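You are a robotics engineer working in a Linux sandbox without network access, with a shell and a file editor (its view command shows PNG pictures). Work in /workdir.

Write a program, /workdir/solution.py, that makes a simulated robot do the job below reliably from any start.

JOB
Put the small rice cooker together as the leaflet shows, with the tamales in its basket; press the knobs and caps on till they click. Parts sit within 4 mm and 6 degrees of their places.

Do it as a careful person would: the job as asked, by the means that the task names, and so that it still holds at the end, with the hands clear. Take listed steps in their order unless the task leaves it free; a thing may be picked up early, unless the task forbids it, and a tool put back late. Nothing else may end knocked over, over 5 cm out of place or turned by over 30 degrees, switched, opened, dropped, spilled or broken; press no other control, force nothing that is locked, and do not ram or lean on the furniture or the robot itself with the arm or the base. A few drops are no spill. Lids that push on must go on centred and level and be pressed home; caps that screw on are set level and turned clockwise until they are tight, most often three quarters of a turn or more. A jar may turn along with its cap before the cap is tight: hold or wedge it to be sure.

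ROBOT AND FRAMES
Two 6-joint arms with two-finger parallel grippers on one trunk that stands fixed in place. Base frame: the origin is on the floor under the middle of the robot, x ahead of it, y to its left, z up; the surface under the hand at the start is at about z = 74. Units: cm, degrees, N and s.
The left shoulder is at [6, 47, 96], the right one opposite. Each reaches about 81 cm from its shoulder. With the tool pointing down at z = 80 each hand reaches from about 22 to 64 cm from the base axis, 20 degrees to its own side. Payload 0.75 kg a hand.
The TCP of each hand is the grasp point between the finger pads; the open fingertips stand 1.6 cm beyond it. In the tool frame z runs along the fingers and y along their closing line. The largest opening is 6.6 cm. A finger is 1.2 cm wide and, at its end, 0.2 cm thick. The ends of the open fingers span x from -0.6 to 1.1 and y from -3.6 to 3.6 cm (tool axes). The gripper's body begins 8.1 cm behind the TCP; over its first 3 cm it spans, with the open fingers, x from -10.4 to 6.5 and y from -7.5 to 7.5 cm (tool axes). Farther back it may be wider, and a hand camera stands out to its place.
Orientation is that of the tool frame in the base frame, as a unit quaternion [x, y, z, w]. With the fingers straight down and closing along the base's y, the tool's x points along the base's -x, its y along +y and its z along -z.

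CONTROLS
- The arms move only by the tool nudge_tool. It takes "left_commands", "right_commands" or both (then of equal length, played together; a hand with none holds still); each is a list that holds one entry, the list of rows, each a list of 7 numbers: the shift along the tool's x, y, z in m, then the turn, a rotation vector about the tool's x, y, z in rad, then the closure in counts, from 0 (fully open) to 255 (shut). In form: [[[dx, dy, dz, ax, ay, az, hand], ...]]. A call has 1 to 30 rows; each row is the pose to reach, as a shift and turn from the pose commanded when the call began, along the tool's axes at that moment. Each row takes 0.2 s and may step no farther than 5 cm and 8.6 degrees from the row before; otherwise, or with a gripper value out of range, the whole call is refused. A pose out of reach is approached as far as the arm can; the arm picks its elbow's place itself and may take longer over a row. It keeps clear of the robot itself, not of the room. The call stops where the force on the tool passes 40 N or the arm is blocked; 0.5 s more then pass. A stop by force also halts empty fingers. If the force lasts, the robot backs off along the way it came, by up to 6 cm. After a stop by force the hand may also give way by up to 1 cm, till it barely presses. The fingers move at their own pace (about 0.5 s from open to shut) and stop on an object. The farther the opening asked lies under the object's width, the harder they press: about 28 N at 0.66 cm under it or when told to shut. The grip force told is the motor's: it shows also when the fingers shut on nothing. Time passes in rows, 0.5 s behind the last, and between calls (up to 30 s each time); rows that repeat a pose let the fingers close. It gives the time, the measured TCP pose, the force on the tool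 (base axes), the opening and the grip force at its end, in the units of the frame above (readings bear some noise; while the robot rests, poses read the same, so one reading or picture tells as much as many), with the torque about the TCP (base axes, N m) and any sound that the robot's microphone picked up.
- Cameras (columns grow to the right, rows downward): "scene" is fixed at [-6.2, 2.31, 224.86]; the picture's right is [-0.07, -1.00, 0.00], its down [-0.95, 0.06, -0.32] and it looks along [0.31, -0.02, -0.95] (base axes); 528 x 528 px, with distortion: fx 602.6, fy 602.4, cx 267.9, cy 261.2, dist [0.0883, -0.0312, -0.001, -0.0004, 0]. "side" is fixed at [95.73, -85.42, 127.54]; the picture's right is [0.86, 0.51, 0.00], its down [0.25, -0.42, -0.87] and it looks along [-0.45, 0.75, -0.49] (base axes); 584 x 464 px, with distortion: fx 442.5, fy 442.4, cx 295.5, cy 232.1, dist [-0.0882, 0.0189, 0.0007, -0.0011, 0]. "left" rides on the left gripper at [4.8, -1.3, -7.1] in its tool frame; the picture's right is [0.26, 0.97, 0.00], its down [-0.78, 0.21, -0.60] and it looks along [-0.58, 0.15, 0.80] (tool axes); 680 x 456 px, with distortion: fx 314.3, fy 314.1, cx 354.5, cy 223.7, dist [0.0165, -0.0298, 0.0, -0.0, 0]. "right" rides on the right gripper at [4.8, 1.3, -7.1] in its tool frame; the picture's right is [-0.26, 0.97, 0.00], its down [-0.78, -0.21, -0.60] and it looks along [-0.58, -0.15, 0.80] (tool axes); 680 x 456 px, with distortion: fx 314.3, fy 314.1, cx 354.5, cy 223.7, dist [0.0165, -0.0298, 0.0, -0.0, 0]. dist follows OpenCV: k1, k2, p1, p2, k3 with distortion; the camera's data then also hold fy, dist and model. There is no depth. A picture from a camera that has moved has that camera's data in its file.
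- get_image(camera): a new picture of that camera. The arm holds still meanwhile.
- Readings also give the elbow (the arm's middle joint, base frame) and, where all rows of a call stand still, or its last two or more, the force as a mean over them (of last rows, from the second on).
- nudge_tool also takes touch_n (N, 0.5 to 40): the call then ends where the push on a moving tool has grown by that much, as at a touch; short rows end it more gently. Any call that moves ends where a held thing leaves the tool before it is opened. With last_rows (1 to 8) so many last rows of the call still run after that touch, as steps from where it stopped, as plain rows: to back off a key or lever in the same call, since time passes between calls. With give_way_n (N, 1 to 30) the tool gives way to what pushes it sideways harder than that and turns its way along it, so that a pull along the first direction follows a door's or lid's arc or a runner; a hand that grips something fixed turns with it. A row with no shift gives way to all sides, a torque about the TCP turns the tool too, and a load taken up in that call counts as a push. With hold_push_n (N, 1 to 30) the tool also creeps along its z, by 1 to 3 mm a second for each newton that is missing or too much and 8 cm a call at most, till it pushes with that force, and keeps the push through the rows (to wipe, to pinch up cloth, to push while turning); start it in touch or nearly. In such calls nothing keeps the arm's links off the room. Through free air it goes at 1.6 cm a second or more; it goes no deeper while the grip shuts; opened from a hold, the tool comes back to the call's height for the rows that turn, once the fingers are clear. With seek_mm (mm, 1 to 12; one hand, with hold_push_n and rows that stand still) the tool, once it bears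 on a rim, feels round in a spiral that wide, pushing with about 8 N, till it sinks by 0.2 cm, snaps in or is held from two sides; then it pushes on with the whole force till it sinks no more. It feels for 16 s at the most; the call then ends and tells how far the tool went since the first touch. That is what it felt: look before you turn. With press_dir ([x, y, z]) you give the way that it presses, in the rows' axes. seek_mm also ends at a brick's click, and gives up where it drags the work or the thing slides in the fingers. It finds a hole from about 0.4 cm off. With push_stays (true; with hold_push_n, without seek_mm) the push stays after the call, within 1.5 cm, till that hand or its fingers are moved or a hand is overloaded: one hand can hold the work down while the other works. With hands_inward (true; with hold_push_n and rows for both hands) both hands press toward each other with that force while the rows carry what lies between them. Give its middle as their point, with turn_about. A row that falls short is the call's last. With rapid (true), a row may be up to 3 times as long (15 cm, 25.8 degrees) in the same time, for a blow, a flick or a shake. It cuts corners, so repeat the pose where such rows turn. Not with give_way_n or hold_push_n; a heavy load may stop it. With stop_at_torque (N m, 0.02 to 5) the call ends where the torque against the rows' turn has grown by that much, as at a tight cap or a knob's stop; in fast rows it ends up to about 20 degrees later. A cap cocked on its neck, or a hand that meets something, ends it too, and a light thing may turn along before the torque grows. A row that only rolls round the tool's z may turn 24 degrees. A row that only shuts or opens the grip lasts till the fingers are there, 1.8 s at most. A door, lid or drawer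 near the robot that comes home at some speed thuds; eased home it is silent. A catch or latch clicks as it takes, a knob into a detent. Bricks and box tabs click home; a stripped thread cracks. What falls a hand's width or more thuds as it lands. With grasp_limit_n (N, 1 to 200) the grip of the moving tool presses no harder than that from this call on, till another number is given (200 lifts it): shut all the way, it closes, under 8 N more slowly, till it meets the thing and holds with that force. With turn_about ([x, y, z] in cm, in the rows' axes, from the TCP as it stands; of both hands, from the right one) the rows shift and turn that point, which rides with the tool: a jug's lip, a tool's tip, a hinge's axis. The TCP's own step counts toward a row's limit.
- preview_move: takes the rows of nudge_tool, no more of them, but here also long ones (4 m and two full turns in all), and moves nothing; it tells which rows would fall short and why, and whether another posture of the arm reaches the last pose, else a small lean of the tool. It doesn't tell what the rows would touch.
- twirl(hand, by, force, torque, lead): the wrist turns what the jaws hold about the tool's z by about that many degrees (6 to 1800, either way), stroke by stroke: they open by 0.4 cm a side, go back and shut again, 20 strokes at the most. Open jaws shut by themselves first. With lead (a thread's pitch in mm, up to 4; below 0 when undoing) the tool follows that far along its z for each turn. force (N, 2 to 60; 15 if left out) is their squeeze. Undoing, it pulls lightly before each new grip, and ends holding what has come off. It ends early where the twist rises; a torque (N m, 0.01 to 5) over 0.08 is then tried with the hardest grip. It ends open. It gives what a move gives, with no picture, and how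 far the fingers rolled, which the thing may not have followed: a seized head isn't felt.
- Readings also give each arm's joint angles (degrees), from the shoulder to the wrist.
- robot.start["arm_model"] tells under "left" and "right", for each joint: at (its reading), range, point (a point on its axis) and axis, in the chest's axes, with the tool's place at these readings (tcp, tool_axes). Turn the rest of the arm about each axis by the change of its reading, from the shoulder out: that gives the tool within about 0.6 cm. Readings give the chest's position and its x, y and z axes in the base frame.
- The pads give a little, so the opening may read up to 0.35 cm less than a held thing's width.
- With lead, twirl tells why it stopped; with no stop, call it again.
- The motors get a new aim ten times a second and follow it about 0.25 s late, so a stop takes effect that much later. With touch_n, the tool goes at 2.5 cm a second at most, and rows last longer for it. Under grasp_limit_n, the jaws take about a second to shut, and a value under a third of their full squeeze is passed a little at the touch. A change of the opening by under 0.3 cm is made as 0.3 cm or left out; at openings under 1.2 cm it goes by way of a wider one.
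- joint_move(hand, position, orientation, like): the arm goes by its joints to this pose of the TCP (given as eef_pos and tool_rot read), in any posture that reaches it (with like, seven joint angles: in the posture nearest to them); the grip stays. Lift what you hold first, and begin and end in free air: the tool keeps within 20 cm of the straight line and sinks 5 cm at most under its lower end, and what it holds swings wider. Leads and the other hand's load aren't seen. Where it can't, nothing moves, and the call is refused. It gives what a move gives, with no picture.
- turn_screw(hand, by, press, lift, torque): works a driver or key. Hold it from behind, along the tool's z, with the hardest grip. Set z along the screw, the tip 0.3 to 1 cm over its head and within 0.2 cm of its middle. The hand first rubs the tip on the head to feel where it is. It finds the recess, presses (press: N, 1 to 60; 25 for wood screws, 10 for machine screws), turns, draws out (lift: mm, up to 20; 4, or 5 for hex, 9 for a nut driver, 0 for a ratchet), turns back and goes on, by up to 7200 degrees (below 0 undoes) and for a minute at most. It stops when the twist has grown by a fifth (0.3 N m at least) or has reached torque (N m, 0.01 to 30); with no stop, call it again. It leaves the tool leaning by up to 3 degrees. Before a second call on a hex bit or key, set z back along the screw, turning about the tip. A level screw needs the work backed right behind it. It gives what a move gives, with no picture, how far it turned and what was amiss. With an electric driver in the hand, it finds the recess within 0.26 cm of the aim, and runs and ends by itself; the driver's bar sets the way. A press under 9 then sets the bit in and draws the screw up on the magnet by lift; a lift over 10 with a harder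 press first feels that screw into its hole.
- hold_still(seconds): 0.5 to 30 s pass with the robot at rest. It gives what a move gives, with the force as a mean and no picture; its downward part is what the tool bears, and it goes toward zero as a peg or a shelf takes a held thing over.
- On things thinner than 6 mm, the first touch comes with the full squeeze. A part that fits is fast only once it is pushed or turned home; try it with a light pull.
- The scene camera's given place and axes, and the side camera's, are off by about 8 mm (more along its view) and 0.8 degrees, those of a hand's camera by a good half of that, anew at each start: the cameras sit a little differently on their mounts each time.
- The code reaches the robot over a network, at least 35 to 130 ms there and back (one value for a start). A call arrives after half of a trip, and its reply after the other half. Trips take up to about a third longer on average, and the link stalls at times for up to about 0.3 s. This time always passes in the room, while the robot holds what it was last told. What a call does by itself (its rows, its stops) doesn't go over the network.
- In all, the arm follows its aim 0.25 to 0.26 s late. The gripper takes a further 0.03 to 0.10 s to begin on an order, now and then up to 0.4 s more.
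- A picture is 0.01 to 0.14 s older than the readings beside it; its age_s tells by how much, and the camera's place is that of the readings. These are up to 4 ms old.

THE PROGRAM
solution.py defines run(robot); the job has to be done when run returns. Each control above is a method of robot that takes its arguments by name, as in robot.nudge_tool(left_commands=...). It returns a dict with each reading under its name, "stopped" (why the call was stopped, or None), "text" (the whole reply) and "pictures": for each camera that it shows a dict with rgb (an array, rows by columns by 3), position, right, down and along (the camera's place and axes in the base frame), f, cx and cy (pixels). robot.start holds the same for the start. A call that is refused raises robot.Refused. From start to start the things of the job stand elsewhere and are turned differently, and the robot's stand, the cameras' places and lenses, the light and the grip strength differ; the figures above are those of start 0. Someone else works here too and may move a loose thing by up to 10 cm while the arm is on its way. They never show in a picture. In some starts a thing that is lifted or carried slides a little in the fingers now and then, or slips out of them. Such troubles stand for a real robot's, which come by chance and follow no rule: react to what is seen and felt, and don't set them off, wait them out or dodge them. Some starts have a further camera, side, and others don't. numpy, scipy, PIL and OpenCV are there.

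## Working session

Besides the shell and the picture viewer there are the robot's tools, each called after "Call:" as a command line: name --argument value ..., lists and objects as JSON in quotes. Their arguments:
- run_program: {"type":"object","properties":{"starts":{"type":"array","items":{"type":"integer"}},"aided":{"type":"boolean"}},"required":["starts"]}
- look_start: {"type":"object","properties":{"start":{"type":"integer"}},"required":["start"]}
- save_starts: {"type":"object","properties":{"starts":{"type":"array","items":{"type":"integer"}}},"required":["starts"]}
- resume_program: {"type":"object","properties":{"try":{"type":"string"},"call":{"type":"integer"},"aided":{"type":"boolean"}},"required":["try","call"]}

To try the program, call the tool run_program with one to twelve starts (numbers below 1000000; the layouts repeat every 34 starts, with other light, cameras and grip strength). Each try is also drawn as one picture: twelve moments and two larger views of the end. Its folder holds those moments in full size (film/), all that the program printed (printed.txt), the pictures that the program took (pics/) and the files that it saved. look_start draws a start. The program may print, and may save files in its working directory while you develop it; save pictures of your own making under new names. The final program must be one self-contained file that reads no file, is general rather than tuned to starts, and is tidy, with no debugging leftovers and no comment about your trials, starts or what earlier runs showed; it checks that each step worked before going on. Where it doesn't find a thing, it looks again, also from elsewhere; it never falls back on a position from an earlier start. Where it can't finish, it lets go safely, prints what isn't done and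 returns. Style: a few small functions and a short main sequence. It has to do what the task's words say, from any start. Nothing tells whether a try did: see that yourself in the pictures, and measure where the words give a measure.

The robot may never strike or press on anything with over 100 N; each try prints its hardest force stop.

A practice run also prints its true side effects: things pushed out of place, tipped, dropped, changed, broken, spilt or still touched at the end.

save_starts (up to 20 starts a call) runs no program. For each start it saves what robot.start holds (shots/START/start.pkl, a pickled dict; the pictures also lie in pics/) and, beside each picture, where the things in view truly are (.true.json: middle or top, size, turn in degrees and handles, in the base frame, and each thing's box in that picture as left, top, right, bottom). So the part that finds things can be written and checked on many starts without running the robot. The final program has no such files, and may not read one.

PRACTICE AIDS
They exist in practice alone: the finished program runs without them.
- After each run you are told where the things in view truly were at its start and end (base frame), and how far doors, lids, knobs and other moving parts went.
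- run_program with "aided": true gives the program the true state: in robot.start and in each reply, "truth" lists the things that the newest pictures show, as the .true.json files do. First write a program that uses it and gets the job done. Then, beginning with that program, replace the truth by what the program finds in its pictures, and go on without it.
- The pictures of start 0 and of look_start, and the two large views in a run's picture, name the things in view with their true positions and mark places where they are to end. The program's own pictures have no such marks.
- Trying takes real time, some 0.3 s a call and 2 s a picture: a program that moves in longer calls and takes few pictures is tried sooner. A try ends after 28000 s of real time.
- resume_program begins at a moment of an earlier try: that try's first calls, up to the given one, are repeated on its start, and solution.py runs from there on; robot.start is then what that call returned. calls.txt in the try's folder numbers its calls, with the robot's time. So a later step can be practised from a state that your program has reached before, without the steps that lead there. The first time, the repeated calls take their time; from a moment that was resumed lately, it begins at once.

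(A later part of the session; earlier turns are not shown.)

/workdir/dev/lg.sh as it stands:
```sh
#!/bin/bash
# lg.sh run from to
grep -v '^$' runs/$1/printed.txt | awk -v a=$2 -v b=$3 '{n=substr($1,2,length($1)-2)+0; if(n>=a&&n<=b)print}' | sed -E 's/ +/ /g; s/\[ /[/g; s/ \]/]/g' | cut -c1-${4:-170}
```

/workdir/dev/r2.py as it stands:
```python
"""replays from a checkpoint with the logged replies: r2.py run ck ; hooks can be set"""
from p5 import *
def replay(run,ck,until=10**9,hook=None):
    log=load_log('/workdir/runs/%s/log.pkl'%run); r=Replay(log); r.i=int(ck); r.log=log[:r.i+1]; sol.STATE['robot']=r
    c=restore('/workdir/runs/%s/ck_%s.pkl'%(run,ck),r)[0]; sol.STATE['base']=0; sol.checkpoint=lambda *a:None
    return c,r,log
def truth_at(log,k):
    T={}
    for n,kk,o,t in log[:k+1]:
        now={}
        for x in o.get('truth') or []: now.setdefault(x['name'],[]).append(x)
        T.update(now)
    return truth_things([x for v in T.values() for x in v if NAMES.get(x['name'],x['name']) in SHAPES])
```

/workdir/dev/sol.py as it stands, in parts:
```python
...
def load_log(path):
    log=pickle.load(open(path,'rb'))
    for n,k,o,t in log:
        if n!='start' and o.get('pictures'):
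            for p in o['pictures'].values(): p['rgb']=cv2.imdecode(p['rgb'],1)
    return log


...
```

```bash
cd /workdir; dev/lg.sh 040_start343 440 520 200; ls runs/040_start343 | grep -v jpg; tail -5 runs/040_start343/calls.txt; cat src/d_belief.py
```

```text
[441] peck [0.01 -0.01 0.03] of 0.7000000000000142 F 1.3 [1.4, 1.2, 2.5]
[441] down inner lid 0.00 off [0.02 0.01 0.03] t0.2 y0.0 hand [0.06 0.02 -0.03] [0. -0.1 -0.]
[443] cooker body 0.74 300
[443] cooker basket 0.67 73
[443] held inner lid 0.60/0.27 | err [0.07 0.08 -0.03] T0 hand [0.07 0.01 -0.04] [-0. -0.2 0.]
[443] over inner lid 0.00/0.27 off [-0.01 0.03 0.05] t0.2 y0.0 | err [0.09 0.09 0.03] T0 z4.3 hand [0.07 0.01 -0.04] [-0. -0.2 0.]
[447] cooker body 0.73 299
[447] cooker basket 0.64 97
[447] held inner lid 0.59/0.27 | err [0.04 0.05 -0.12] T0 hand [0.07 0.01 -0.04] [-0.2 -0.2 0.2]
[447] over inner lid 0.00/0.27 off [0.04 0.08 0.05] t0.4 y0.0 | err [0.05 0.05 -0.07] T0 z4.3 hand [0.07 0.01 -0.04] [-0.2 -0.2 0.2]
[453] cooker body 0.71 298
[453] cooker basket 0.72 87
[453] placed inner lid 0.50/0.50 off [0.02 0.06 0.04] t0.2 y0.0 | err [0.02 0.03 0.02] T0 z4.3
[453] final inner lid 0.45 off [0.04 0.06 0.01] t0.4 y0.0 | err [0.04 0.03 -0.01] T0 z4.3
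[453] checkpoint 453 t=675
[453] plan outer lid left 0.36 True tilt 40.0 lean 0.0 0.0 -0.3 roll 0.0
[458] pick outer lid 0.71/0.42 | err [-0.09 -0.13 -0.87] T0 dy1
[460] pick outer lid 0.66/0.27 | err [-0.09 -0.16 -0.89] T0 dy1
[461] grip 3.35 33.3 [-0.04 0.04 -0.13] [-8.2, -0.3, 5.1]
[463] held outer lid 0.59/0.27 | err [-0.2 -0.19 -0.86] T1 dy0 hand [0.03 -0.01 0.01] [0.9 -0.2 0.6]
[468] cooker body 0.65 283
[468] cooker inner lid 0.49 125
[468] held outer lid 0.64/0.30 | err [-0.02 0.04 -0.87] T1 dy0 hand [0.03 -0.01 0.03] [0.9 -0.1 0.6]
[468] over outer lid 0.00/0.30 off [0.13 0.23 7.19] t0.8 y0.0 | err [-0.07 0.05 -0.81] T1 dy0 z7.3 hand [0.03 -0.01 0.03] [0.9 -0.1 0.6]
[471] cooker body 0.64 279
[471] cooker inner lid 0.5 92
[471] held outer lid 0.62/0.27 | err [-0.03 -0.02 -0.86] T0 dy-0 hand [0.03 -0.02 0.04] [0.9 -0.1 0.7]
[471] over outer lid 0.00/0.27 off [0.1 0.04 5.4] t0.2 y0.3 | err [-0.09 -0. -0.8] T0 dy-0 z5.6 hand [0.03 -0.02 0.04] [0.9 -0.1 0.7]
[474] peck [-0.1 0.01 1.64] of 1.9999999999999858 F -1.5 [3.6, -1.1, 1.9]
[476] down outer lid 0.00 off [-0.01 0.09 -0.04] t0.2 y0.1 hand [0.03 -0.02 0.04] [0.9 -0.1 0.7]
[478] cooker body 0.67 274
[478] cooker inner lid 0.46 60
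[478] held outer lid 0.64/0.36 | err [0.02 0.03 -0.85] T0 dy0 hand [0.03 -0.02 0.03] [0.9 -0.1 0.7]
[478] over outer lid 0.00/0.36 off [0.07 0.09 0.01] t0.2 y0.2 | err [0.16 0.07 -0.79] T0 dy0 z0.1 hand [0.03 -0.02 0.03] [0.9 -0.1 0.7]
[484] cooker body 0.7 300
[484] cooker inner lid 0.43 61
[484] placed outer lid 0.67/0.45 off [0.01 0.05 0.01] t0.2 y0.4 | err [0.12 0.03 -0.79] T0 dy0 z0.2
[484] final outer lid 0.42 off [0.02 0.04 0.] t0.3 y0.3 | err [0.12 0.03 -0.8] T0 dy0 z0.2
[484] checkpoint 484 t=721
[484] plan float valve left 0.2 True tilt 25.0 lean 0.0 0.0 0.0 roll 0.0
[489] pick float valve 0.02/0.02 | err [-0.6 -7. 0.51] T90
[489] TROUBLE the float valve is not where it was
[497] search float valve 2 0.41 [45.77 55.11 74.99] 90.0
[497] checkpoint 497 t=749
[497] TROUBLE no arm can take the float valve to its place
[503] search float valve 2 0.38 [47.46 55.13 74.13] 4.0
[507] search float valve 4 0.38 [47.46 55.13 74.13] 4.0
calls.txt
ck_123.pkl
ck_152.pkl
ck_184.pkl
ck_216.pkl
ck_248.pkl
ck_277.pkl
ck_306.pkl
ck_338.pkl
ck_357.pkl
ck_37.pkl
ck_382.pkl
ck_419.pkl
ck_453.pkl
ck_484.pkl
ck_497.pkl
ck_61.pkl
ck_87.pkl
film
film.png
pics
printed.txt
solution.py
510 773.6 s nudge_tool
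511 773.8 s get_image
512 776.7 s nudge_tool
513 779.7 s nudge_tool
514 779.9 s get_image
# ---------------------------------------------------------------- what is where, and how surely

class Node:
    """A pose relative to a parent node, or to the base frame."""

    def __init__(self, local, parent=None):
        self.local, self.parent = local, parent

    @property
    def pose(self):
        return self.parent.pose @ self.local if self.parent else self.local

    def rides_on(self, node):
        return self is node or bool(self.parent and self.parent.rides_on(node))

    def motions(self):
        """The twists, in the parent's axes, that go with the node's six unknowns."""
        return np.eye(6)

    def correct(self, step):
        self.local = twisted(self.local, step)


class Thing(Node):
    def __init__(self, name, local, parent=None, shape=None):
        super().__init__(local, parent)
        self.name, self.shape = name, shape or SHAPES[name]
        self.step, self.placings, self.clicked, self.cramped, self.failures = None, 0, False, False, []


class Belief:
    """A Kalman filter over nodes, fed by fitting outlines to the edges in pictures."""

    def __init__(self):
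        self.slots, self.cov, self.random = {}, np.zeros((0, 0)), np.random.default_rng(0)

    def doubt(self, node, deviations, keep=0.0):
        """Makes the node uncertain by six deviations, or by rows of twists; `keep` is the share of the old error that stays."""
        if node not in self.slots:
            self.slots[node] = slice(len(self.cov), len(self.cov) + 6)
            self.cov = np.pad(self.cov, (0, 6))
        slot = self.slots[node]
        self.cov[slot] *= keep
        self.cov[:, slot] *= keep
        twists = np.diag(deviations) if np.ndim(deviations) == 1 else np.array(deviations)
        self.cov[slot, slot] += twists.T @ twists
        return node

    def save(self):
        return self.cov.copy(), [(node, dict(vars(node))) for node in self.slots]

    def restore(self, saved):
        self.cov = saved[0].copy()
        for node, state in saved[1]:
            vars(node).update(state)

    def correct(self, step):
        for node, slot in self.slots.items():
            node.correct(step[slot])

    def jacobian(self, node):
        """How the node twists about the base frame's origin for each unknown."""
        result = np.zeros((6, len(self.cov)))
        while node:
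            if node in self.slots:
                own = np.kron(np.eye(2), node.parent.pose[:3, :3] if node.parent else np.eye(3)) @ node.motions()
                own[:3] += np.cross(node.pose[:3, 3], own[3:].T).T
                result[:, self.slots[node]] = own
            node = node.parent
        return result

    def pixel_jacobian(self, view, thing, points, normals):
        """How far the thing's points move along the pixel normals for each unknown."""
        pixels = view.project(points)
        slope = np.stack([np.sum((view.project(points + 0.01 * d) - pixels) * normals, 1) for d in np.eye(3)], 1) / 0.01
        return np.hstack([slope, np.cross(points, slope)]) @ (self.jacobian(thing) - self.jacobian(view.camera))

    def update(self, jacobian, residual, deviations):
        spreads = jacobian @ self.cov @ jacobian.T + np.diag(np.square(deviations))
        gain = np.linalg.solve(spreads, jacobian @ self.cov).T
        self.correct(gain @ residual)
        self.cov = self.cov - gain @ spreads @ gain.T

    def level(self, node, height):
        """Takes in that the node stands level on its parent, at this height."""
        residual = np.array([height - node.local[2, 3], node.local[1, 2], -node.local[0, 2]])
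        self.update(np.eye(len(self.cov))[self.slots[node]][2:5], residual, spread(0.03, 0.15)[2:5])

    def follow(self, views):
        for view in views:
            if view.camera in self.slots:
                view.pose = view.camera.pose

    def lock(self, view, thing, others):
        """Looks for the thing as widely as it is uncertain, and moves the belief there."""
        self.follow([view])
        points, pixels, normals, weight = view.outline(thing, others)
        if len(points) > 15:
            jacobian = self.pixel_jacobian(view, thing, np.tile(points.mean(0), (2, 1)), np.eye(2))
            reach = min(3 * np.linalg.eigvalsh(jacobian @ self.cov @ jacobian.T).max() ** 0.5, 110)
            if reach > 6:
                self.update(jacobian, view.best_shift(pixels, normals, weight, reach), [1 + 0.04 * reach] * 2)
                self.follow([view])

    def measure(self, views, things, others, reach):
        """For all outline samples: their jacobian, their weight, and the edges (offsets, strengths) within reach."""
        self.follow(views)
        rows = []
        for view, thing in itertools.product(views, things):
            points, pixels, normals, weight = view.outline(thing, others)
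            if len(points) > 3:
                scale = view.focal[0] / np.linalg.norm(points - view.pose[:3, 3], axis=1)
                weight = weight / (1 + weight.sum() / 100) / (1 + (scale / 20) ** 2)
                rows.append((self.pixel_jacobian(view, thing, points, normals), weight, *view.peaks(pixels, normals, reach)))
        return [np.concatenate(column) for column in zip(*rows)]

    def grope(self, views, things, others, reach=30):
        """The step, of very many within the doubt, that lays most of the things' outlines on edges."""
        found = self.measure(views, things, others, reach)
        if not found:
            return 0.0
        jacobian, weight, _, strength = found
        root = np.linalg.cholesky(self.cov)
        left, sizes, right = np.linalg.svd(jacobian @ root, full_matrices=False)
        ways, rows = (left * sizes)[:, :12], np.arange(len(weight))
        nearby = np.lib.stride_tricks.sliding_window_view(np.pad(strength ** 2, ((0, 0), (10, 10))), 19, 1)
        trials = 1.2 * self.random.normal(size=(6000, ways.shape[1]))
        for width in (4, 3, 2.3, 1.8, 1.4, 1.2):
            profile = (nearby * np.exp(-0.5 * np.square(np.arange(-9, 10) / width))).max(2)
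            cells = (np.rint(batch @ ways.T).astype(int).clip(-reach - 1, reach + 1) for batch in np.split(trials, 40))
            score = np.concatenate([profile[rows, cell + reach + 1] @ weight for cell in cells])
            score = 400 * score / (weight.sum() + 10) - 0.5 * np.sum(trials ** 2, 1)
            best = trials[np.argsort(-score)[:200]]
            jitter = np.minimum(0.35 * width / (ways.std(0) + 1e-6), 0.5) * self.random.normal(size=(15, *best.shape))
            trials = np.vstack([best, *(best + jitter)])
        return root @ right[:12].T @ best[0]

    def fit(self, views, things, others, reaches=(6, 3, 2), moved=0.0):
        """Lays the things' outlines on the edges that lie within reach (pixels) of them, after a first step."""
        prior = information = np.linalg.inv(self.cov)
        moved = moved + np.zeros(len(prior))
        self.correct(moved)
        for reach in reaches:
            found = self.measure(views, things, others, reach)
            if not found:
                break
            jacobian, weight, offsets, strength = found
            step = np.zeros(len(prior))
            for width in reach * np.array([0.5, 0.45, 0.4, 0.35, 0.3, 0.27]):
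                likely = strength * np.exp(-0.5 * ((offsets - (jacobian @ step)[:, None]) / width) ** 2)
                total = likely.sum(1) + 1e-9
                trust = weight * total / (total + 0.15) / (2 * width ** 2 + 2)
                information = (jacobian.T * trust) @ jacobian + prior
                pull = jacobian.T @ (trust * (likely * offsets).sum(1) / total) - prior @ moved
                step = np.linalg.solve(information, pull)
            self.correct(step)
            moved += step
        self.cov = np.linalg.inv(information)
        self.follow(views)
```

```bash
cd /workdir; ls runs/040_start1114/d5[4-7]*; cat dev/mont.py; python dev/mont.py 1 0 1.0 runs/040_start1114/d556_inspect.jpg runs/040_start1114/d561_pick.jpg; dev/lg.sh 040_start1114 678 700; ls runs/040_start343/pics | tail -12; ls runs/040_start343/film
```

```text
runs/040_start1114/d540_pick.jpg
runs/040_start1114/d542_pick.jpg
runs/040_start1114/d545_held.jpg
runs/040_start1114/d556_inspect.jpg
runs/040_start1114/d561_pick.jpg
runs/040_start1114/d567_inspect.jpg
runs/040_start1114/d572_pick.jpg
runs/040_start1114/d579_inspect.jpg
import sys,cv2,numpy as np
def mont(files,out,cols=2,rot=False,scale=1):
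    ims=[]
    for f in files:
        im=cv2.imread(f) if isinstance(f,str) else f
        if rot: im=im[::-1,::-1].copy()
        if scale!=1: im=cv2.resize(im,None,fx=scale,fy=scale,interpolation=cv2.INTER_CUBIC if scale>1 else cv2.INTER_AREA)
        if isinstance(f,str): cv2.putText(im,f.split('/')[-1],(5,15),0,.5,(0,255,255),1)
        ims.append(im)
    H=max(i.shape[0] for i in ims); W=max(i.shape[1] for i in ims)
    ims=[np.pad(i,((0,H-i.shape[0]),(0,W-i.shape[1]),(0,0))) for i in ims]
    while len(ims)%cols: ims.append(ims[0]*0)
    cv2.imwrite(out,np.vstack([np.hstack(ims[i:i+cols]) for i in range(0,len(ims),cols)]))
if __name__=='__main__':
    mont(sys.argv[4:],'/workdir/v/a.png',int(sys.argv[1]),bool(int(sys.argv[2])),float(sys.argv[3]))
[678] inspect paddle holder 0.51/0.08 | err [-2.33 -0.64 2.32] T0
[678] checkpoint 678 t=1009
544_left.json
544_left.png
546_left.json
546_left.png
548_left.json
548_left.png
550_left.json
550_left.png
553_left.json
553_left.png
556_right.json
556_right.png
00_0s.png
01_30s.png
02_91s.png
03_132s.png
04_178s.png
05_250s.png
06_357s.png
07_476s.png
08_551s.png
09_617s.png
10_721s.png
11_780s.png
```

View /workdir/v/a.png

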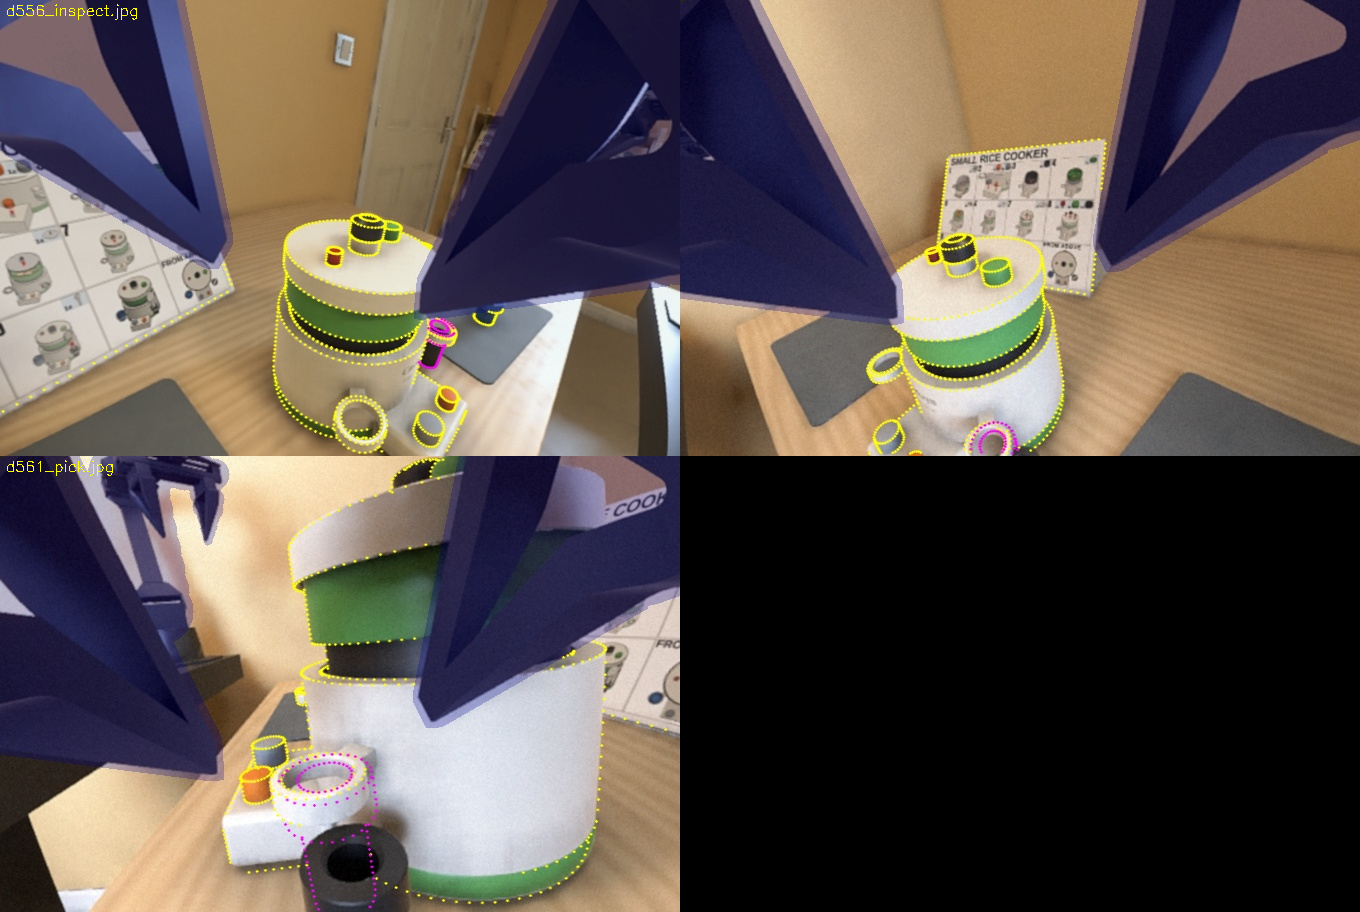

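```bash
cd /workdir; grep -h "inspect " runs/0[2-4]*/printed.txt | grep -v 1114 | awk '{print}' | sed 's/^\[[0-9]*\] //' | sort | awk 'NR<=200' | cut -c1-110 | grep -v "body" | head -90; cd dev; cat > t1.py <<'E'
from r2 import *
np.set_printoptions(precision=2,suppress=True,linewidth=200)
log=load_log('/workdir/runs/040_start1114/log.pkl')
for i in range(540,557):
    n,k,o,t=log[i]
    tr=[x for x in o.get('truth') or [] if x['name'] in('paddle holder',)]
    print(i,n,o.get('right_eef_pos'),o.get('right_opening'),o.get('right_contact_force'),(o.get('stopped') or '')[:40],[(x['centre'],x['tilt']) for x in tr], len(k.get('right_commands',[[]])[0]))
print([ (x['centre'],x['yaw']) for x in log[556][2]['truth'] if 'body' in x['name']])
E
OMP_NUM_THREADS=1 python t1.py
```

```text
inspect drip cup 0.65/0.61  | err [-0.05  0.06 -0.03] T0
inspect float valve 0.61/0.50  | err [-0.36 -0.2  -0.62] T0
inspect inner lid 0.32/0.13  | err [-0.48 -1.21  1.9 ] T0
inspect inner lid 0.40/0.47  | err [-0.09 -0.07 -0.06] T0
inspect inner lid 0.53/0.43  | err [-0.12 -0.15  0.03] T0
inspect outer lid 0.42/0.54  | err [ 0.14 -0.36  0.47] T180 dy8
inspect outer lid 0.44/0.58  | err [-0.03 -0.05  0.76] T180 dy79
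inspect outer lid 0.47/0.52  | err [-0.03 -0.04  0.78] T180 dy-26
inspect outer lid 0.48/0.52  | err [-0.02 -0.03  0.79] T180 dy-33
inspect outer lid 0.48/0.53  | err [-0.02 -0.04  0.79] T180 dy-35
inspect outer lid 0.61/0.49  | err [-0.05 -0.13 -0.9 ] T0 dy0
inspect outer lid 0.65/0.40  | err [-0.03 -0.15 -0.89] T0 dy-0
inspect paddle holder 0.50/0.09  | err [-2.38 -0.69  2.38] T0
inspect paddle holder 0.50/0.10  | err [-2.34 -0.65  2.32] T0
inspect paddle holder 0.50/0.18  | err [-2.24 -0.48  2.28] T0
inspect paddle holder 0.51/0.08  | err [-2.33 -0.64  2.32] T0
inspect paddle holder 0.52/0.11  | err [-2.21 -0.64  2.23] T0
inspect paddle holder 0.52/0.11  | err [-2.32 -0.63  2.33] T0
inspect paddle holder 0.52/0.12  | err [-2.31 -0.64  2.32] T0
inspect paddle holder 0.53/0.10  | err [-2.33 -0.64  2.31] T0
inspect paddle holder 0.53/0.10  | err [-2.39 -0.68  2.38] T0
inspect paddle holder 0.53/0.12  | err [-2.21 -0.62  2.25] T0
inspect paddle holder 0.53/0.12  | err [-2.24 -0.6   2.26] T0
inspect paddle holder 0.53/0.12  | err [-2.26 -0.63  2.28] T0
inspect pot 0.63/0.14  | err [ 15.04 -13.45  -1.12] T85
inspect pot 0.63/0.15  | err [ 15.04 -13.45  -1.09] T85
inspect pot 0.63/0.15  | err [ 15.05 -13.46  -1.09] T85
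inspect pot 0.63/0.15  | err [ 15.06 -13.45  -1.11] T85
inspect pot 0.64/0.15  | err [ 15.03 -13.45  -1.11] T85
inspect pot 0.64/0.15  | err [ 15.03 -13.46  -1.09] T85
inspect pot 0.64/0.15  | err [ 15.03 -13.46  -1.1 ] T85
inspect pot 0.64/0.15  | err [ 15.04 -13.46  -1.11] T85
inspect pot 0.65/0.14  | err [ 15.04 -13.46  -1.12] T85
inspect pot 0.65/0.15  | err [ 15.03 -13.46  -1.09] T85
inspect pot 0.65/0.15  | err [ 15.05 -13.46  -1.09] T85
inspect pot 0.66/0.15  | err [ 15.04 -13.46  -1.11] T85
inspect tamale 0.65/0.26  | err [-0.05  0.06 -0.19] T0 dy-2
inspect tamale 0.66/0.15  | err [ 0.03 -0.04 -0.19] T0 dy-1
inspect tamale 0.67/0.37  | err [-0.13  0.08 -0.24] T0 dy-2
inspect tamale 0.67/0.41  | err [-0.15  0.17 -0.2 ] T180 dy-3
540 get_image None None None  [([44.3, -26.6, 77.4], 0)] 0
541 nudge_tool [44.05, -26.67, 80.62] 6.59 [-4.6, -2.0, 2.3]  [([44.3, -26.6, 77.4], 0)] 8
542 get_image None None None  [([44.3, -26.6, 77.4], 0)] 0
543 nudge_tool [44.09, -26.65, 80.62] 3.89 [-3.3, -1.6, 4.8]  [([44.3, -26.6, 77.5], 0)] 2
544 nudge_tool [43.95, -26.69, 82.35] 3.89 [-1.0, -0.1, -6.0]  [([44.2, -26.6, 79.2], 1)] 6
545 get_image None None None  [([44.2, -26.6, 79.2], 1)] 0
546 nudge_tool [42.31, -14.98, 92.62] 0.0 [-0.7, -0.4, -1.2] stopped in row 13 (right hand): the held [([42.4, -15.3, 77.2], 0)] 16
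547 nudge_tool [42.31, -14.97, 92.62] 0.0 [-0.9, -0.7, -1.2]  [([42.4, -15.3, 77.0], 0)] 0
548 nudge_tool [42.31, -14.97, 92.63] 0.0 [-2.1, -0.7, -0.4]  [([42.4, -15.3, 77.0], 0)] 2
549 nudge_tool [42.32, -14.94, 92.63] 5.67 [-1.1, -2.0, -0.5]  [([42.4, -15.3, 77.0], 0)] 2
550 nudge_tool [41.05, -15.48, 96.91] 5.67 [1.4, 0.0, -4.3]  [([42.4, -15.3, 77.0], 0)] 8
551 nudge_tool [40.96, -15.43, 97.05] 5.67 [1.0, -0.5, -4.6]  [([42.4, -15.3, 77.0], 0)] 0
552 nudge_tool [40.94, -15.42, 97.12] 5.67 [1.1, 1.1, -3.3]  [([42.4, -15.3, 77.0], 0)] 0
553 nudge_tool [37.38, -24.85, 105.03] 5.67 [8.4, 3.5, 2.9]  [([42.4, -15.3, 77.0], 0)] 9
554 nudge_tool [37.39, -24.88, 105.04] 6.59 [5.9, 3.6, 0.4]  [([42.4, -15.3, 77.0], 0)] 2
555 get_image None None None  [([42.4, -15.3, 77.0], 0)] 0
556 get_image None None None  [([42.4, -15.3, 77.0], 0)] 0
[([46.8, -3.2, 79.7], -88.0)]
```

```bash
cd /workdir; cat /sys/fs/cgroup/memory.events /sys/fs/cgroup/memory.peak /sys/fs/cgroup/memory.max 2>&1; dmesg 2>&1 | tail -5; tail -c 600 runs/040_start343/printed.txt; cat dev/rec.py dev/m1.py; cd dev; cat > t2.py <<'E'
import glob,re,collections,numpy as np
D=collections.defaultdict(list)
for f in glob.glob('/workdir/runs/0[234]*/printed.txt'):
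    for m in re.finditer(r'\] (placed|inspect) ([a-z ]+) (\d\.\d+)/(\d\.\d+)',open(f).read()):
        D[m.group(1),m.group(2)].append((float(m.group(3)),float(m.group(4))))
for k,v in sorted(D.items()):
    v=np.array(v); print(k,len(v),'share',np.percentile(v[:,0],[0,5,50]).round(2),'tint',np.percentile(v[:,1],[0,2,5,10,50]).round(2))
E
python t2.py; ls -la --time-style=full-iso /workdir/runs/040_start343/{printed.txt,calls.txt,ck_497.pkl} /workdir/runs/040_start341/{printed.txt,ck_4*}
```

```text
cat: /sys/fs/cgroup/memory.events: No such file or directory
cat: /sys/fs/cgroup/memory.peak: No such file or directory
cat: /sys/fs/cgroup/memory.max: No such file or directory
bash: line 502: dmesg: command not found
 [ 0.12  0.03 -0.79] T0 dy0 z0.2
[484] final outer lid 0.42  off [0.02 0.04 0.  ] t0.3 y0.3 | err [ 0.12  0.03 -0.8 ] T0 dy0 z0.2
[484] checkpoint 484 t=721
[484] plan float valve left 0.2 True  tilt 25.0 lean 0.0 0.0 0.0 roll 0.0
[489] pick float valve 0.02/0.02  | err [-0.6  -7.    0.51] T90
[489] TROUBLE the float valve is not where it was
[497] search float valve 2 0.41 [45.77 55.11 74.99] 90.0
[497] checkpoint 497 t=749
[497] TROUBLE no arm can take the float valve to its place
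[503] search float valve 2 0.38 [47.46 55.13 74.13] 4.0
[507] search float valve 4 0.38 [47.46 55.13 74.13] 4.0
import pickle, time, traceback
np.set_printoptions(precision=2,suppress=True,linewidth=200)
class Rec:
    def __init__(s,robot):
        s.r=robot; s.start=robot.start; s.Refused=robot.Refused; s.log=[('start',{},robot.start,None)]; s.tag=None
    def __getattr__(s,name):
        def f(**k):
            o=getattr(s.r,name)(**k); s.log.append((name,k,dict(o),s.tag)); return o
        return f
    def save(s):
        for n,k,o,t in s.log:
            if n!='start' and o.get('pictures'):
                o['pictures']={c:{**p,'rgb':cv2.imencode('.png',p['rgb'])[1]} for c,p in o['pictures'].items()}
        pickle.dump(s.log,open('log.pkl','wb'))
def load_log(path):
    log=pickle.load(open(path,'rb'))
    for n,k,o,t in log:
        if n!='start' and o.get('pictures'):
            for p in o['pictures'].values(): p['rgb']=cv2.imdecode(p['rgb'],1)
    return log
def resumed(cell):
    if RESUME: cell,_=restore(RESUME,cell.robot); Cell.survey=lambda s:None
    return cell
real_run=run
def run(robot):
    r=Rec(robot); STATE['robot']=r
    if RESUME: Cell.__init__=lambda s,robot:setattr(s,'robot',robot)
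    try: real_run(r); r.get_image(camera='scene')
    except Exception: traceback.print_exc(file=__import__('sys').stdout)
    r.save(); print('\n'*2500)
RESUME=None
_next=next_errand; _recover=recover
def limited(f):
    def g(cell,*a):
        if len(cell.robot.log)>1150: raise RuntimeError('call limit')
        return f(cell,*a)
    return g
next_errand=limited(_next); recover=limited(_recover)
STOP=0
if STOP:
    all_pending=pending
    def pending(cell): return [s for s in all_pending(cell) if STEPS.index(s)<STOP]
('inspect', 'body') 61 share [0.1  0.19 0.72] tint [0.11 0.14 0.15 0.35 0.51]
('inspect', 'drip cup') 1 share [0.65 0.65 0.65] tint [0.61 0.61 0.61 0.61 0.61]
('inspect', 'float valve') 1 share [0.61 0.61 0.61] tint [0.5 0.5 0.5 0.5 0.5]
('inspect', 'inner lid') 3 share [0.32 0.33 0.4 ] tint [0.13 0.14 0.16 0.19 0.43]
('inspect', 'outer lid') 7 share [0.42 0.43 0.48] tint [0.4  0.41 0.43 0.45 0.52]
('inspect', 'paddle holder') 12 share [0.5  0.5  0.52] tint [0.08 0.08 0.09 0.09 0.11]
('inspect', 'pot') 12 share [0.63 0.63 0.64] tint [0.14 0.14 0.14 0.14 0.15]
('inspect', 'tamale') 4 share [0.65 0.65 0.66] tint [0.15 0.16 0.17 0.18 0.32]
('placed', 'basket') 98 share [0.62 0.64 0.7 ] tint [0.38 0.43 0.45 0.49 0.57]
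('placed', 'button cap') 94 share [0.54 0.61 0.67] tint [0.17 0.22 0.29 0.35 0.56]
('placed', 'drip cup') 74 share [0.51 0.59 0.65] tint [0.3  0.31 0.35 0.37 0.49]
('placed', 'float valve') 85 share [0.5  0.61 0.68] tint [0.19 0.36 0.41 0.53 0.77]
('placed', 'inner lid') 83 share [0.44 0.47 0.53] tint [0.19 0.2  0.21 0.25 0.41]
('placed', 'lid knob') 81 share [0.53 0.57 0.63] tint [0.25 0.31 0.37 0.4  0.54]
('placed', 'outer lid') 97 share [0.31 0.62 0.67] tint [0.35 0.4  0.41 0.43 0.51]
('placed', 'paddle') 78 share [0.48 0.54 0.6 ] tint [0.12 0.17 0.24 0.3  0.47]
('placed', 'paddle holder') 77 share [0.51 0.62 0.71] tint [0.22 0.25 0.32 0.36 0.51]
('placed', 'pot') 96 share [0.65 0.69 0.73] tint [0.4  0.43 0.46 0.47 0.55]
('placed', 'tamale') 841 share [0.25 0.59 0.69] tint [0.02 0.12 0.15 0.19 0.31]
('placed', 'timer knob') 94 share [0.37 0.43 0.51] tint [0.12 0.18 0.36 0.37 0.52]
('placed', 'vent cap') 79 share [0.62 0.63 0.68] tint [0.32 0.38 0.47 0.5  0.63]
-rw-r--r-- 1 agent agent 272841 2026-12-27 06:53:24.999969245 +0000 /workdir/runs/040_start341/ck_426.pkl
-rw-r--r-- 1 agent agent 272850 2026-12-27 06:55:05.272616603 +0000 /workdir/runs/040_start341/ck_461.pkl
-rw-r--r-- 1 agent agent 272853 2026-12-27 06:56:12.050505889 +0000 /workdir/runs/040_start341/ck_487.pkl
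-rw-r--r-- 1 agent agent  31297 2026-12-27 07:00:52.492892846 +0000 /workdir/runs/040_start341/printed.txt
-rw-r--r-- 1 agent agent  11454 1970-01-01 00:00:00.000000000 +0000 /workdir/runs/040_start343/calls.txt
-rw-r--r-- 1 agent agent 273933 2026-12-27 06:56:02.420465230 +0000 /workdir/runs/040_start343/ck_497.pkl
-rw-r--r-- 1 agent agent  26743 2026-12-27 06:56:26.764880142 +0000 /workdir/runs/040_start343/printed.txt
```

```bash
cd /workdir; sed -n 484,520p runs/040_start343/calls.txt; ls runs/040_start343/pics | tail -30 | grep png; cat runs/040_start343/pics/556_right.json; cat src/g_plan.py; cat dev/p5.py
```

```text
484 721.0 s get_image
485 727.0 s nudge_tool
486 728.2 s nudge_tool
487 734.3 s nudge_tool
488 734.4 s get_image
489 734.6 s get_image
490 735.9 s nudge_tool
491 736.9 s nudge_tool
492 742.4 s nudge_tool
493 743.6 s nudge_tool
494 745.9 s nudge_tool
495 746.0 s get_image
496 749.2 s nudge_tool
497 749.3 s get_image
498 751.7 s nudge_tool
499 752.7 s nudge_tool
500 756.2 s nudge_tool
501 756.3 s get_image
502 759.9 s nudge_tool
503 760.0 s get_image
504 763.3 s nudge_tool
505 763.4 s get_image
506 767.0 s nudge_tool
507 767.1 s get_image
508 771.0 s nudge_tool
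509 771.1 s get_image
510 773.6 s nudge_tool
511 773.8 s get_image
512 776.7 s nudge_tool
513 779.7 s nudge_tool
514 779.9 s get_image
517_left.png
518_right.png
524_left.png
525_right.png
529_scene.png
530_left.png
536_left.png
538_left.png
542_left.png
544_left.png
546_left.png
548_left.png
550_left.png
553_left.png
556_right.png
{"position": [31.49, -3.42, 109.68], "right": [0.025, 0.9961, 0.0841], "down": [0.5968, -0.0823, 0.7981], "along": [0.802, 0.0304, -0.5966], "f": 314.3, "cx": 354.5, "cy": 223.7, "fy": 314.1, "dist": [0.0165, -0.0298, 0.0, -0.0, 0], "model": "radial", "age_s": 0.015}# ---------------------------------------------------------------- planning

BACK_OFF = 5.0
SNUG = 0.7  # how much wider than a part the fingers have to be at the least
ROUND = np.arange(0, 360, 10)

# Where the pads can take a part: upright poses with their costs, the width, and how much wider the fingers let go.
Hold = namedtuple("Hold", "poses costs width room")
Move = namedtuple("Move", "cost arm grasp target final")


def round_hold(height, radius, offsets=(0,)):
    poses = np.vstack([upright((0, 0, height), ROUND) @ frame(offset * EX) for offset in offsets])
    return Hold(poses, 1.5 * np.repeat(np.abs(offsets), len(ROUND)), 2 * radius, 1.6)


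def wall_hold(height, radius, thickness):
    poses = np.vstack([upright((0, 0, height), ROUND) @ upright(radius * EX, side) for side in (90, -90)])
    return Hold(poses, np.zeros(len(poses)), thickness, 2.2)


def length_hold(height, middle, width):
    along, lean, yaw = np.array(list(itertools.product(range(-2, 3), range(-14, 15, 7), (0, 180)))).T
    poses = frame(middle * EZ, turn(EX, lean)) @ upright(along[:, None] * EX + (height - middle) * EZ, yaw)
    return Hold(poses, 0.05 * along ** 2 + np.abs(lean) / 9, width, SNUG)


HOLDS = {
    "timer knob": round_hold(1.45, 1.35), "button cap": round_hold(1.38, 1.05), "vent cap": round_hold(1.4, 1.45),
    "lid knob": round_hold(1.4, 1.9), "float valve": round_hold(2.35, 0.79), "drip cup": round_hold(4.35, 2.29),
    "paddle holder": round_hold(5.6, 1.99), "paddle": round_hold(8.0, 0.9, (0, 0.3, -0.3)),
    "inner lid": round_hold(2.6, 0.8), "outer lid": round_hold(3.55, 1.7), "tamale": length_hold(1.7, 1.14, 2.7),
    "pot": wall_hold(8.5, 7.4, 0.2), "basket": wall_hold(3.7, 8.245, 0.25), "body": wall_hold(9.8, 8.52, 1.4),
}


@functools.cache
def grasps(name):
    """All tool poses, in the part's frame, in which it can be held, and how little each is liked."""
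    hold, tilts = HOLDS[name], np.arange(-175, 180, 5)[:, None]
    poses = hold.poses @ frame(rotation=pointing(0, tilts)) @ frame(-PAD)
    return poses.reshape(-1, 4, 4), (np.square((tilts - 20) / 70) + hold.costs).ravel()


def gaps(centres, radii, things, floor=TABLE + 0.4):
    """For stacks of balls: the least distance, up to 3 cm, from the things, the table, the wall and the platform."""
    points, shape = centres.reshape(-1, 3), centres.shape[:-1]
    (x, y, z), radii = points.T, np.broadcast_to(radii, shape).ravel()
    least = np.minimum(np.min([z - floor, 62.5 - y, np.maximum(x - 19.3, z - 83.5)], 0) - radii, 3)
    for thing in things:
        corners, reach = apply(thing.pose, thing.shape.corners), radii[:, None] + 3
        near = np.all((points > corners.min(0) - reach) & (points < corners.max(0) + reach), 1)
        if near.any():
            least[near] = np.minimum(least[near], thing.shape.distance(apply(inv(thing.pose), points[near])) - radii[near])
    return least.reshape(shape).min(-1)


def strain(q):
    """How awkward joint angles are; infinite where they cannot be reached."""
    spare = np.minimum(q - JOINT_RANGE[0], JOINT_RANGE[1] - q)
    cost = np.sum(np.square((1 - spare / (10, 6, 30, 50, 15, 40)).clip(0)), -1) + np.square((3.4 - q[..., 2] / 7).clip(0))
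    return np.where(np.all(spare > 0, -1), cost, np.inf)


def grasp_costs(arm, name, pose, holds, rise, things, cramped=False):
    """For a part at a pose: the cost of each grasp, with room to lift the part and to back off."""
    tools = pose @ holds
    ways = [tools, shifted(tools, rise * EZ), tools @ frame(-2 * EZ), tools @ frame(-BACK_OFF * EZ)]
    cost, least = np.where(tools[:, 2, 2] < -0.2, 0.0, np.inf), np.full(len(tools), 3.0)
    for way in ways:
        ok = np.isfinite(cost)
        cost[ok] = np.maximum(cost[ok], strain(arm.solve(way[ok])))
    floor = min(lowest(name, pose), TABLE + 0.4)
    for way, part in zip(ways, (pose, shifted(pose, rise * EZ), pose, pose)):
        ok = np.isfinite(cost) & (least > 0.1)
        if ok.any():
            centres, radii = arm.balls(arm.solve(way[ok]), HOLDS[name].width + (SNUG if cramped else HOLDS[name].room))
            radii -= 0.2 * (radii < 0.3)
            least[ok] = np.minimum(least[ok], gaps(centres, radii, [*things, Thing(name, part)], floor))
    return np.where(least > 0.1, cost + (6 if name == "tamale" else 2) * np.square((1 - least / 0.7).clip(0)), np.inf)


def first_costs(arms, part, lift, things):
    """For each arm the cost of taking the part up in each grasp; grasps like those that failed cost more."""
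    holds, dislike = grasps(part.name)
    return [dislike + grasp_costs(arm, part.name, part.pose, holds, lift, things, part.cramped)
            + sum(1.5 * np.exp(-np.square(angle(holds[:, :3, 2], move.grasp[:3, 2]) / 25))
                  for move in part.failures if move.arm is arm) for arm in arms]


def best_move(arms, name, holds, first, targets, rise, things):
    """The cheapest way to one of the (pose, cost) targets, given each arm's cost for taking up each grasp."""
    best = Move(np.inf, None, None, None, True)
    for (target, extra), (arm, costs) in itertools.product(sorted(targets, key=lambda t: t[1]), zip(arms, first)):
        ok = np.flatnonzero(costs + extra < best.cost)
        if len(ok):
            total = costs[ok] + extra + grasp_costs(arm, name, target, holds[ok], rise, things)
            if total.min() < best.cost:
                best = Move(total.min(), arm, holds[ok[total.argmin()]], target, True)
    return best


def plan(arms, part, lift, targets, rise, things, rests):
    """The next move for a part: straight to a target or, where that is awkward, to a rest on the table."""
    (holds, dislike), name = grasps(part.name), part.name
    first = first_costs(arms, part, lift, things)
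    best = best_move(arms, name, holds, first, targets, rise, things)
    if best.cost < 3.0 + min(extra for _, extra in targets) or np.isinf(first).all():
        return best
    last = [dislike + np.min([extra + grasp_costs(arm, name, target, holds, rise, things) for target, extra in targets], 0)
            for arm in arms]
    for count, rest in enumerate(rests):
        onward = best_move(arms, name, holds, last, [(rest, 2.0)], 2, things).cost
        if onward < best.cost:
            move = best_move(arms, name, holds, first, [(rest, onward)], 2, things)
            best = move._replace(final=False) if move.cost < best.cost else best
        if best.cost < 2.5 + np.min(first) + np.min(last) + 0.01 * count:
            break
    return best


def route(arm, goal, clearance):
    """Joint angles by which the arm gets to those of the goal clear of everything, or None."""
    ends = np.array([arm.q, goal])
    poses, room, stops = arm.pose_at(ends), clearance(ends), ends

    def spare(q):
        """The clearances at these joint angles, leaving out where it is as tight as at a nearby end of the way."""
        away, free = np.linalg.norm(arm.pose_at(q)[:, None, :3, 3] - poses[:, :3, 3], axis=2), clearance(q)
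        return np.where(free > (room - 0.2 + 0.15 * away).min(1), 3, free)

    @functools.cache
    def margin(i, j):
        count = int(np.abs(stops[i] - stops[j]) @ [1, 1, 0.8, 0.3, 0.4, 0.2] / 1.2) + 2
        return spare(np.linspace(stops[i], stops[j], count)).min()

    for pose in poses:
        inward = unit((arm.shoulder[:3, 3] - pose[:3, 3]) * [1, 1, 0])
        shifts = np.array(list(itertools.product((3, 7, 12, 18, 25), (0, 5, 12), (0, -8, 8))))
        q = arm.solve(shifted(pose, shifts @ [EZ, inward, np.cross(EZ, inward)]))
        stops = np.vstack([stops, q[np.isfinite(strain(q))]])
    for least in (1.8, 1.0, 0.3):
        usable = spare(stops) > least
        lengths = np.where(usable & usable[:, None], np.linalg.norm(stops - stops[:, None], axis=2) + 8, np.inf)
        while (onto := dijkstra(lengths, indices=1, return_predecessors=True)[1])[0] >= 0:
            way = [0]
            while way[-1] != 1:
                way.append(onto[way[-1]])
            tight = next((leg for leg in zip(way, way[1:]) if margin(*sorted(leg)) <= least), None)
            if tight is None:
                return stops[way[1:]]
            lengths[tight, tight[::-1]] = np.inf
"""why a plan fails, from a checkpoint: p5.py run ck name"""
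from off import *
import sol
def load_ck(run,ck):
    log=load_log('/workdir/runs/%s/log.pkl'%run); r=Stub(log); r.log=[0]; sol.STATE['robot']=r
    return restore('/workdir/runs/%s/ck_%s.pkl'%(run,ck),r)[0],log
def why(c,part):
    name=part.name; G,_=grasps(name); print(name,part.pose[:3,3])
    for a in c.arms:
        T=part.pose@G; ok=np.isfinite(strain(a.solve(T))+strain(a.solve(shifted(T,2*EZ))))&(T[:,2,2]<-.2)
        if not ok.any(): print('  ',a.name,'no IK'); continue
        cen,r=a.balls(a.solve(T[ok]),HOLDS[name].width+HOLDS[name].room); r-=.2*(r<.3); fl=min(lowest(name,part.pose),74.4)
        g=np.array([gaps(cen,r,[],fl)]+[gaps(cen,r,[t],0) for t in c.things]); b=g.min(0).argmax()
        print('  ',a.name,ok.sum(),'best',g[:,b].min().round(2),(['room']+[t.name for t in c.things])[g[:,b].argmin()],'az',heading(T[ok][b,:3,2]).round(),'tilt',angle(T[ok][b,:3,2],-EZ).round(),'direct',np.isfinite(grasp_costs(a,name,part.pose,G,2,c.others(part))).sum())
if __name__=='__main__':
    c,log=load_ck(sys.argv[1],sys.argv[2]); step=STEPS[int(sys.argv[2])]
    for t in c.things: print(t.name,t.pose[:3,3].round(1),angle(t.pose[:3,2],EZ).round(),end='; ')
    print()
    for p in c.named(step.name):
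        if p.parent is None: why(c,p)
    G,_=grasps(step.name)
    for a in c.arms: print('place',a.name,min((x+grasp_costs(a,step.name,seat(c.things,step)@v,G,step.clear+HOVER,c.things)).min() for v,x in variants(step)))
```

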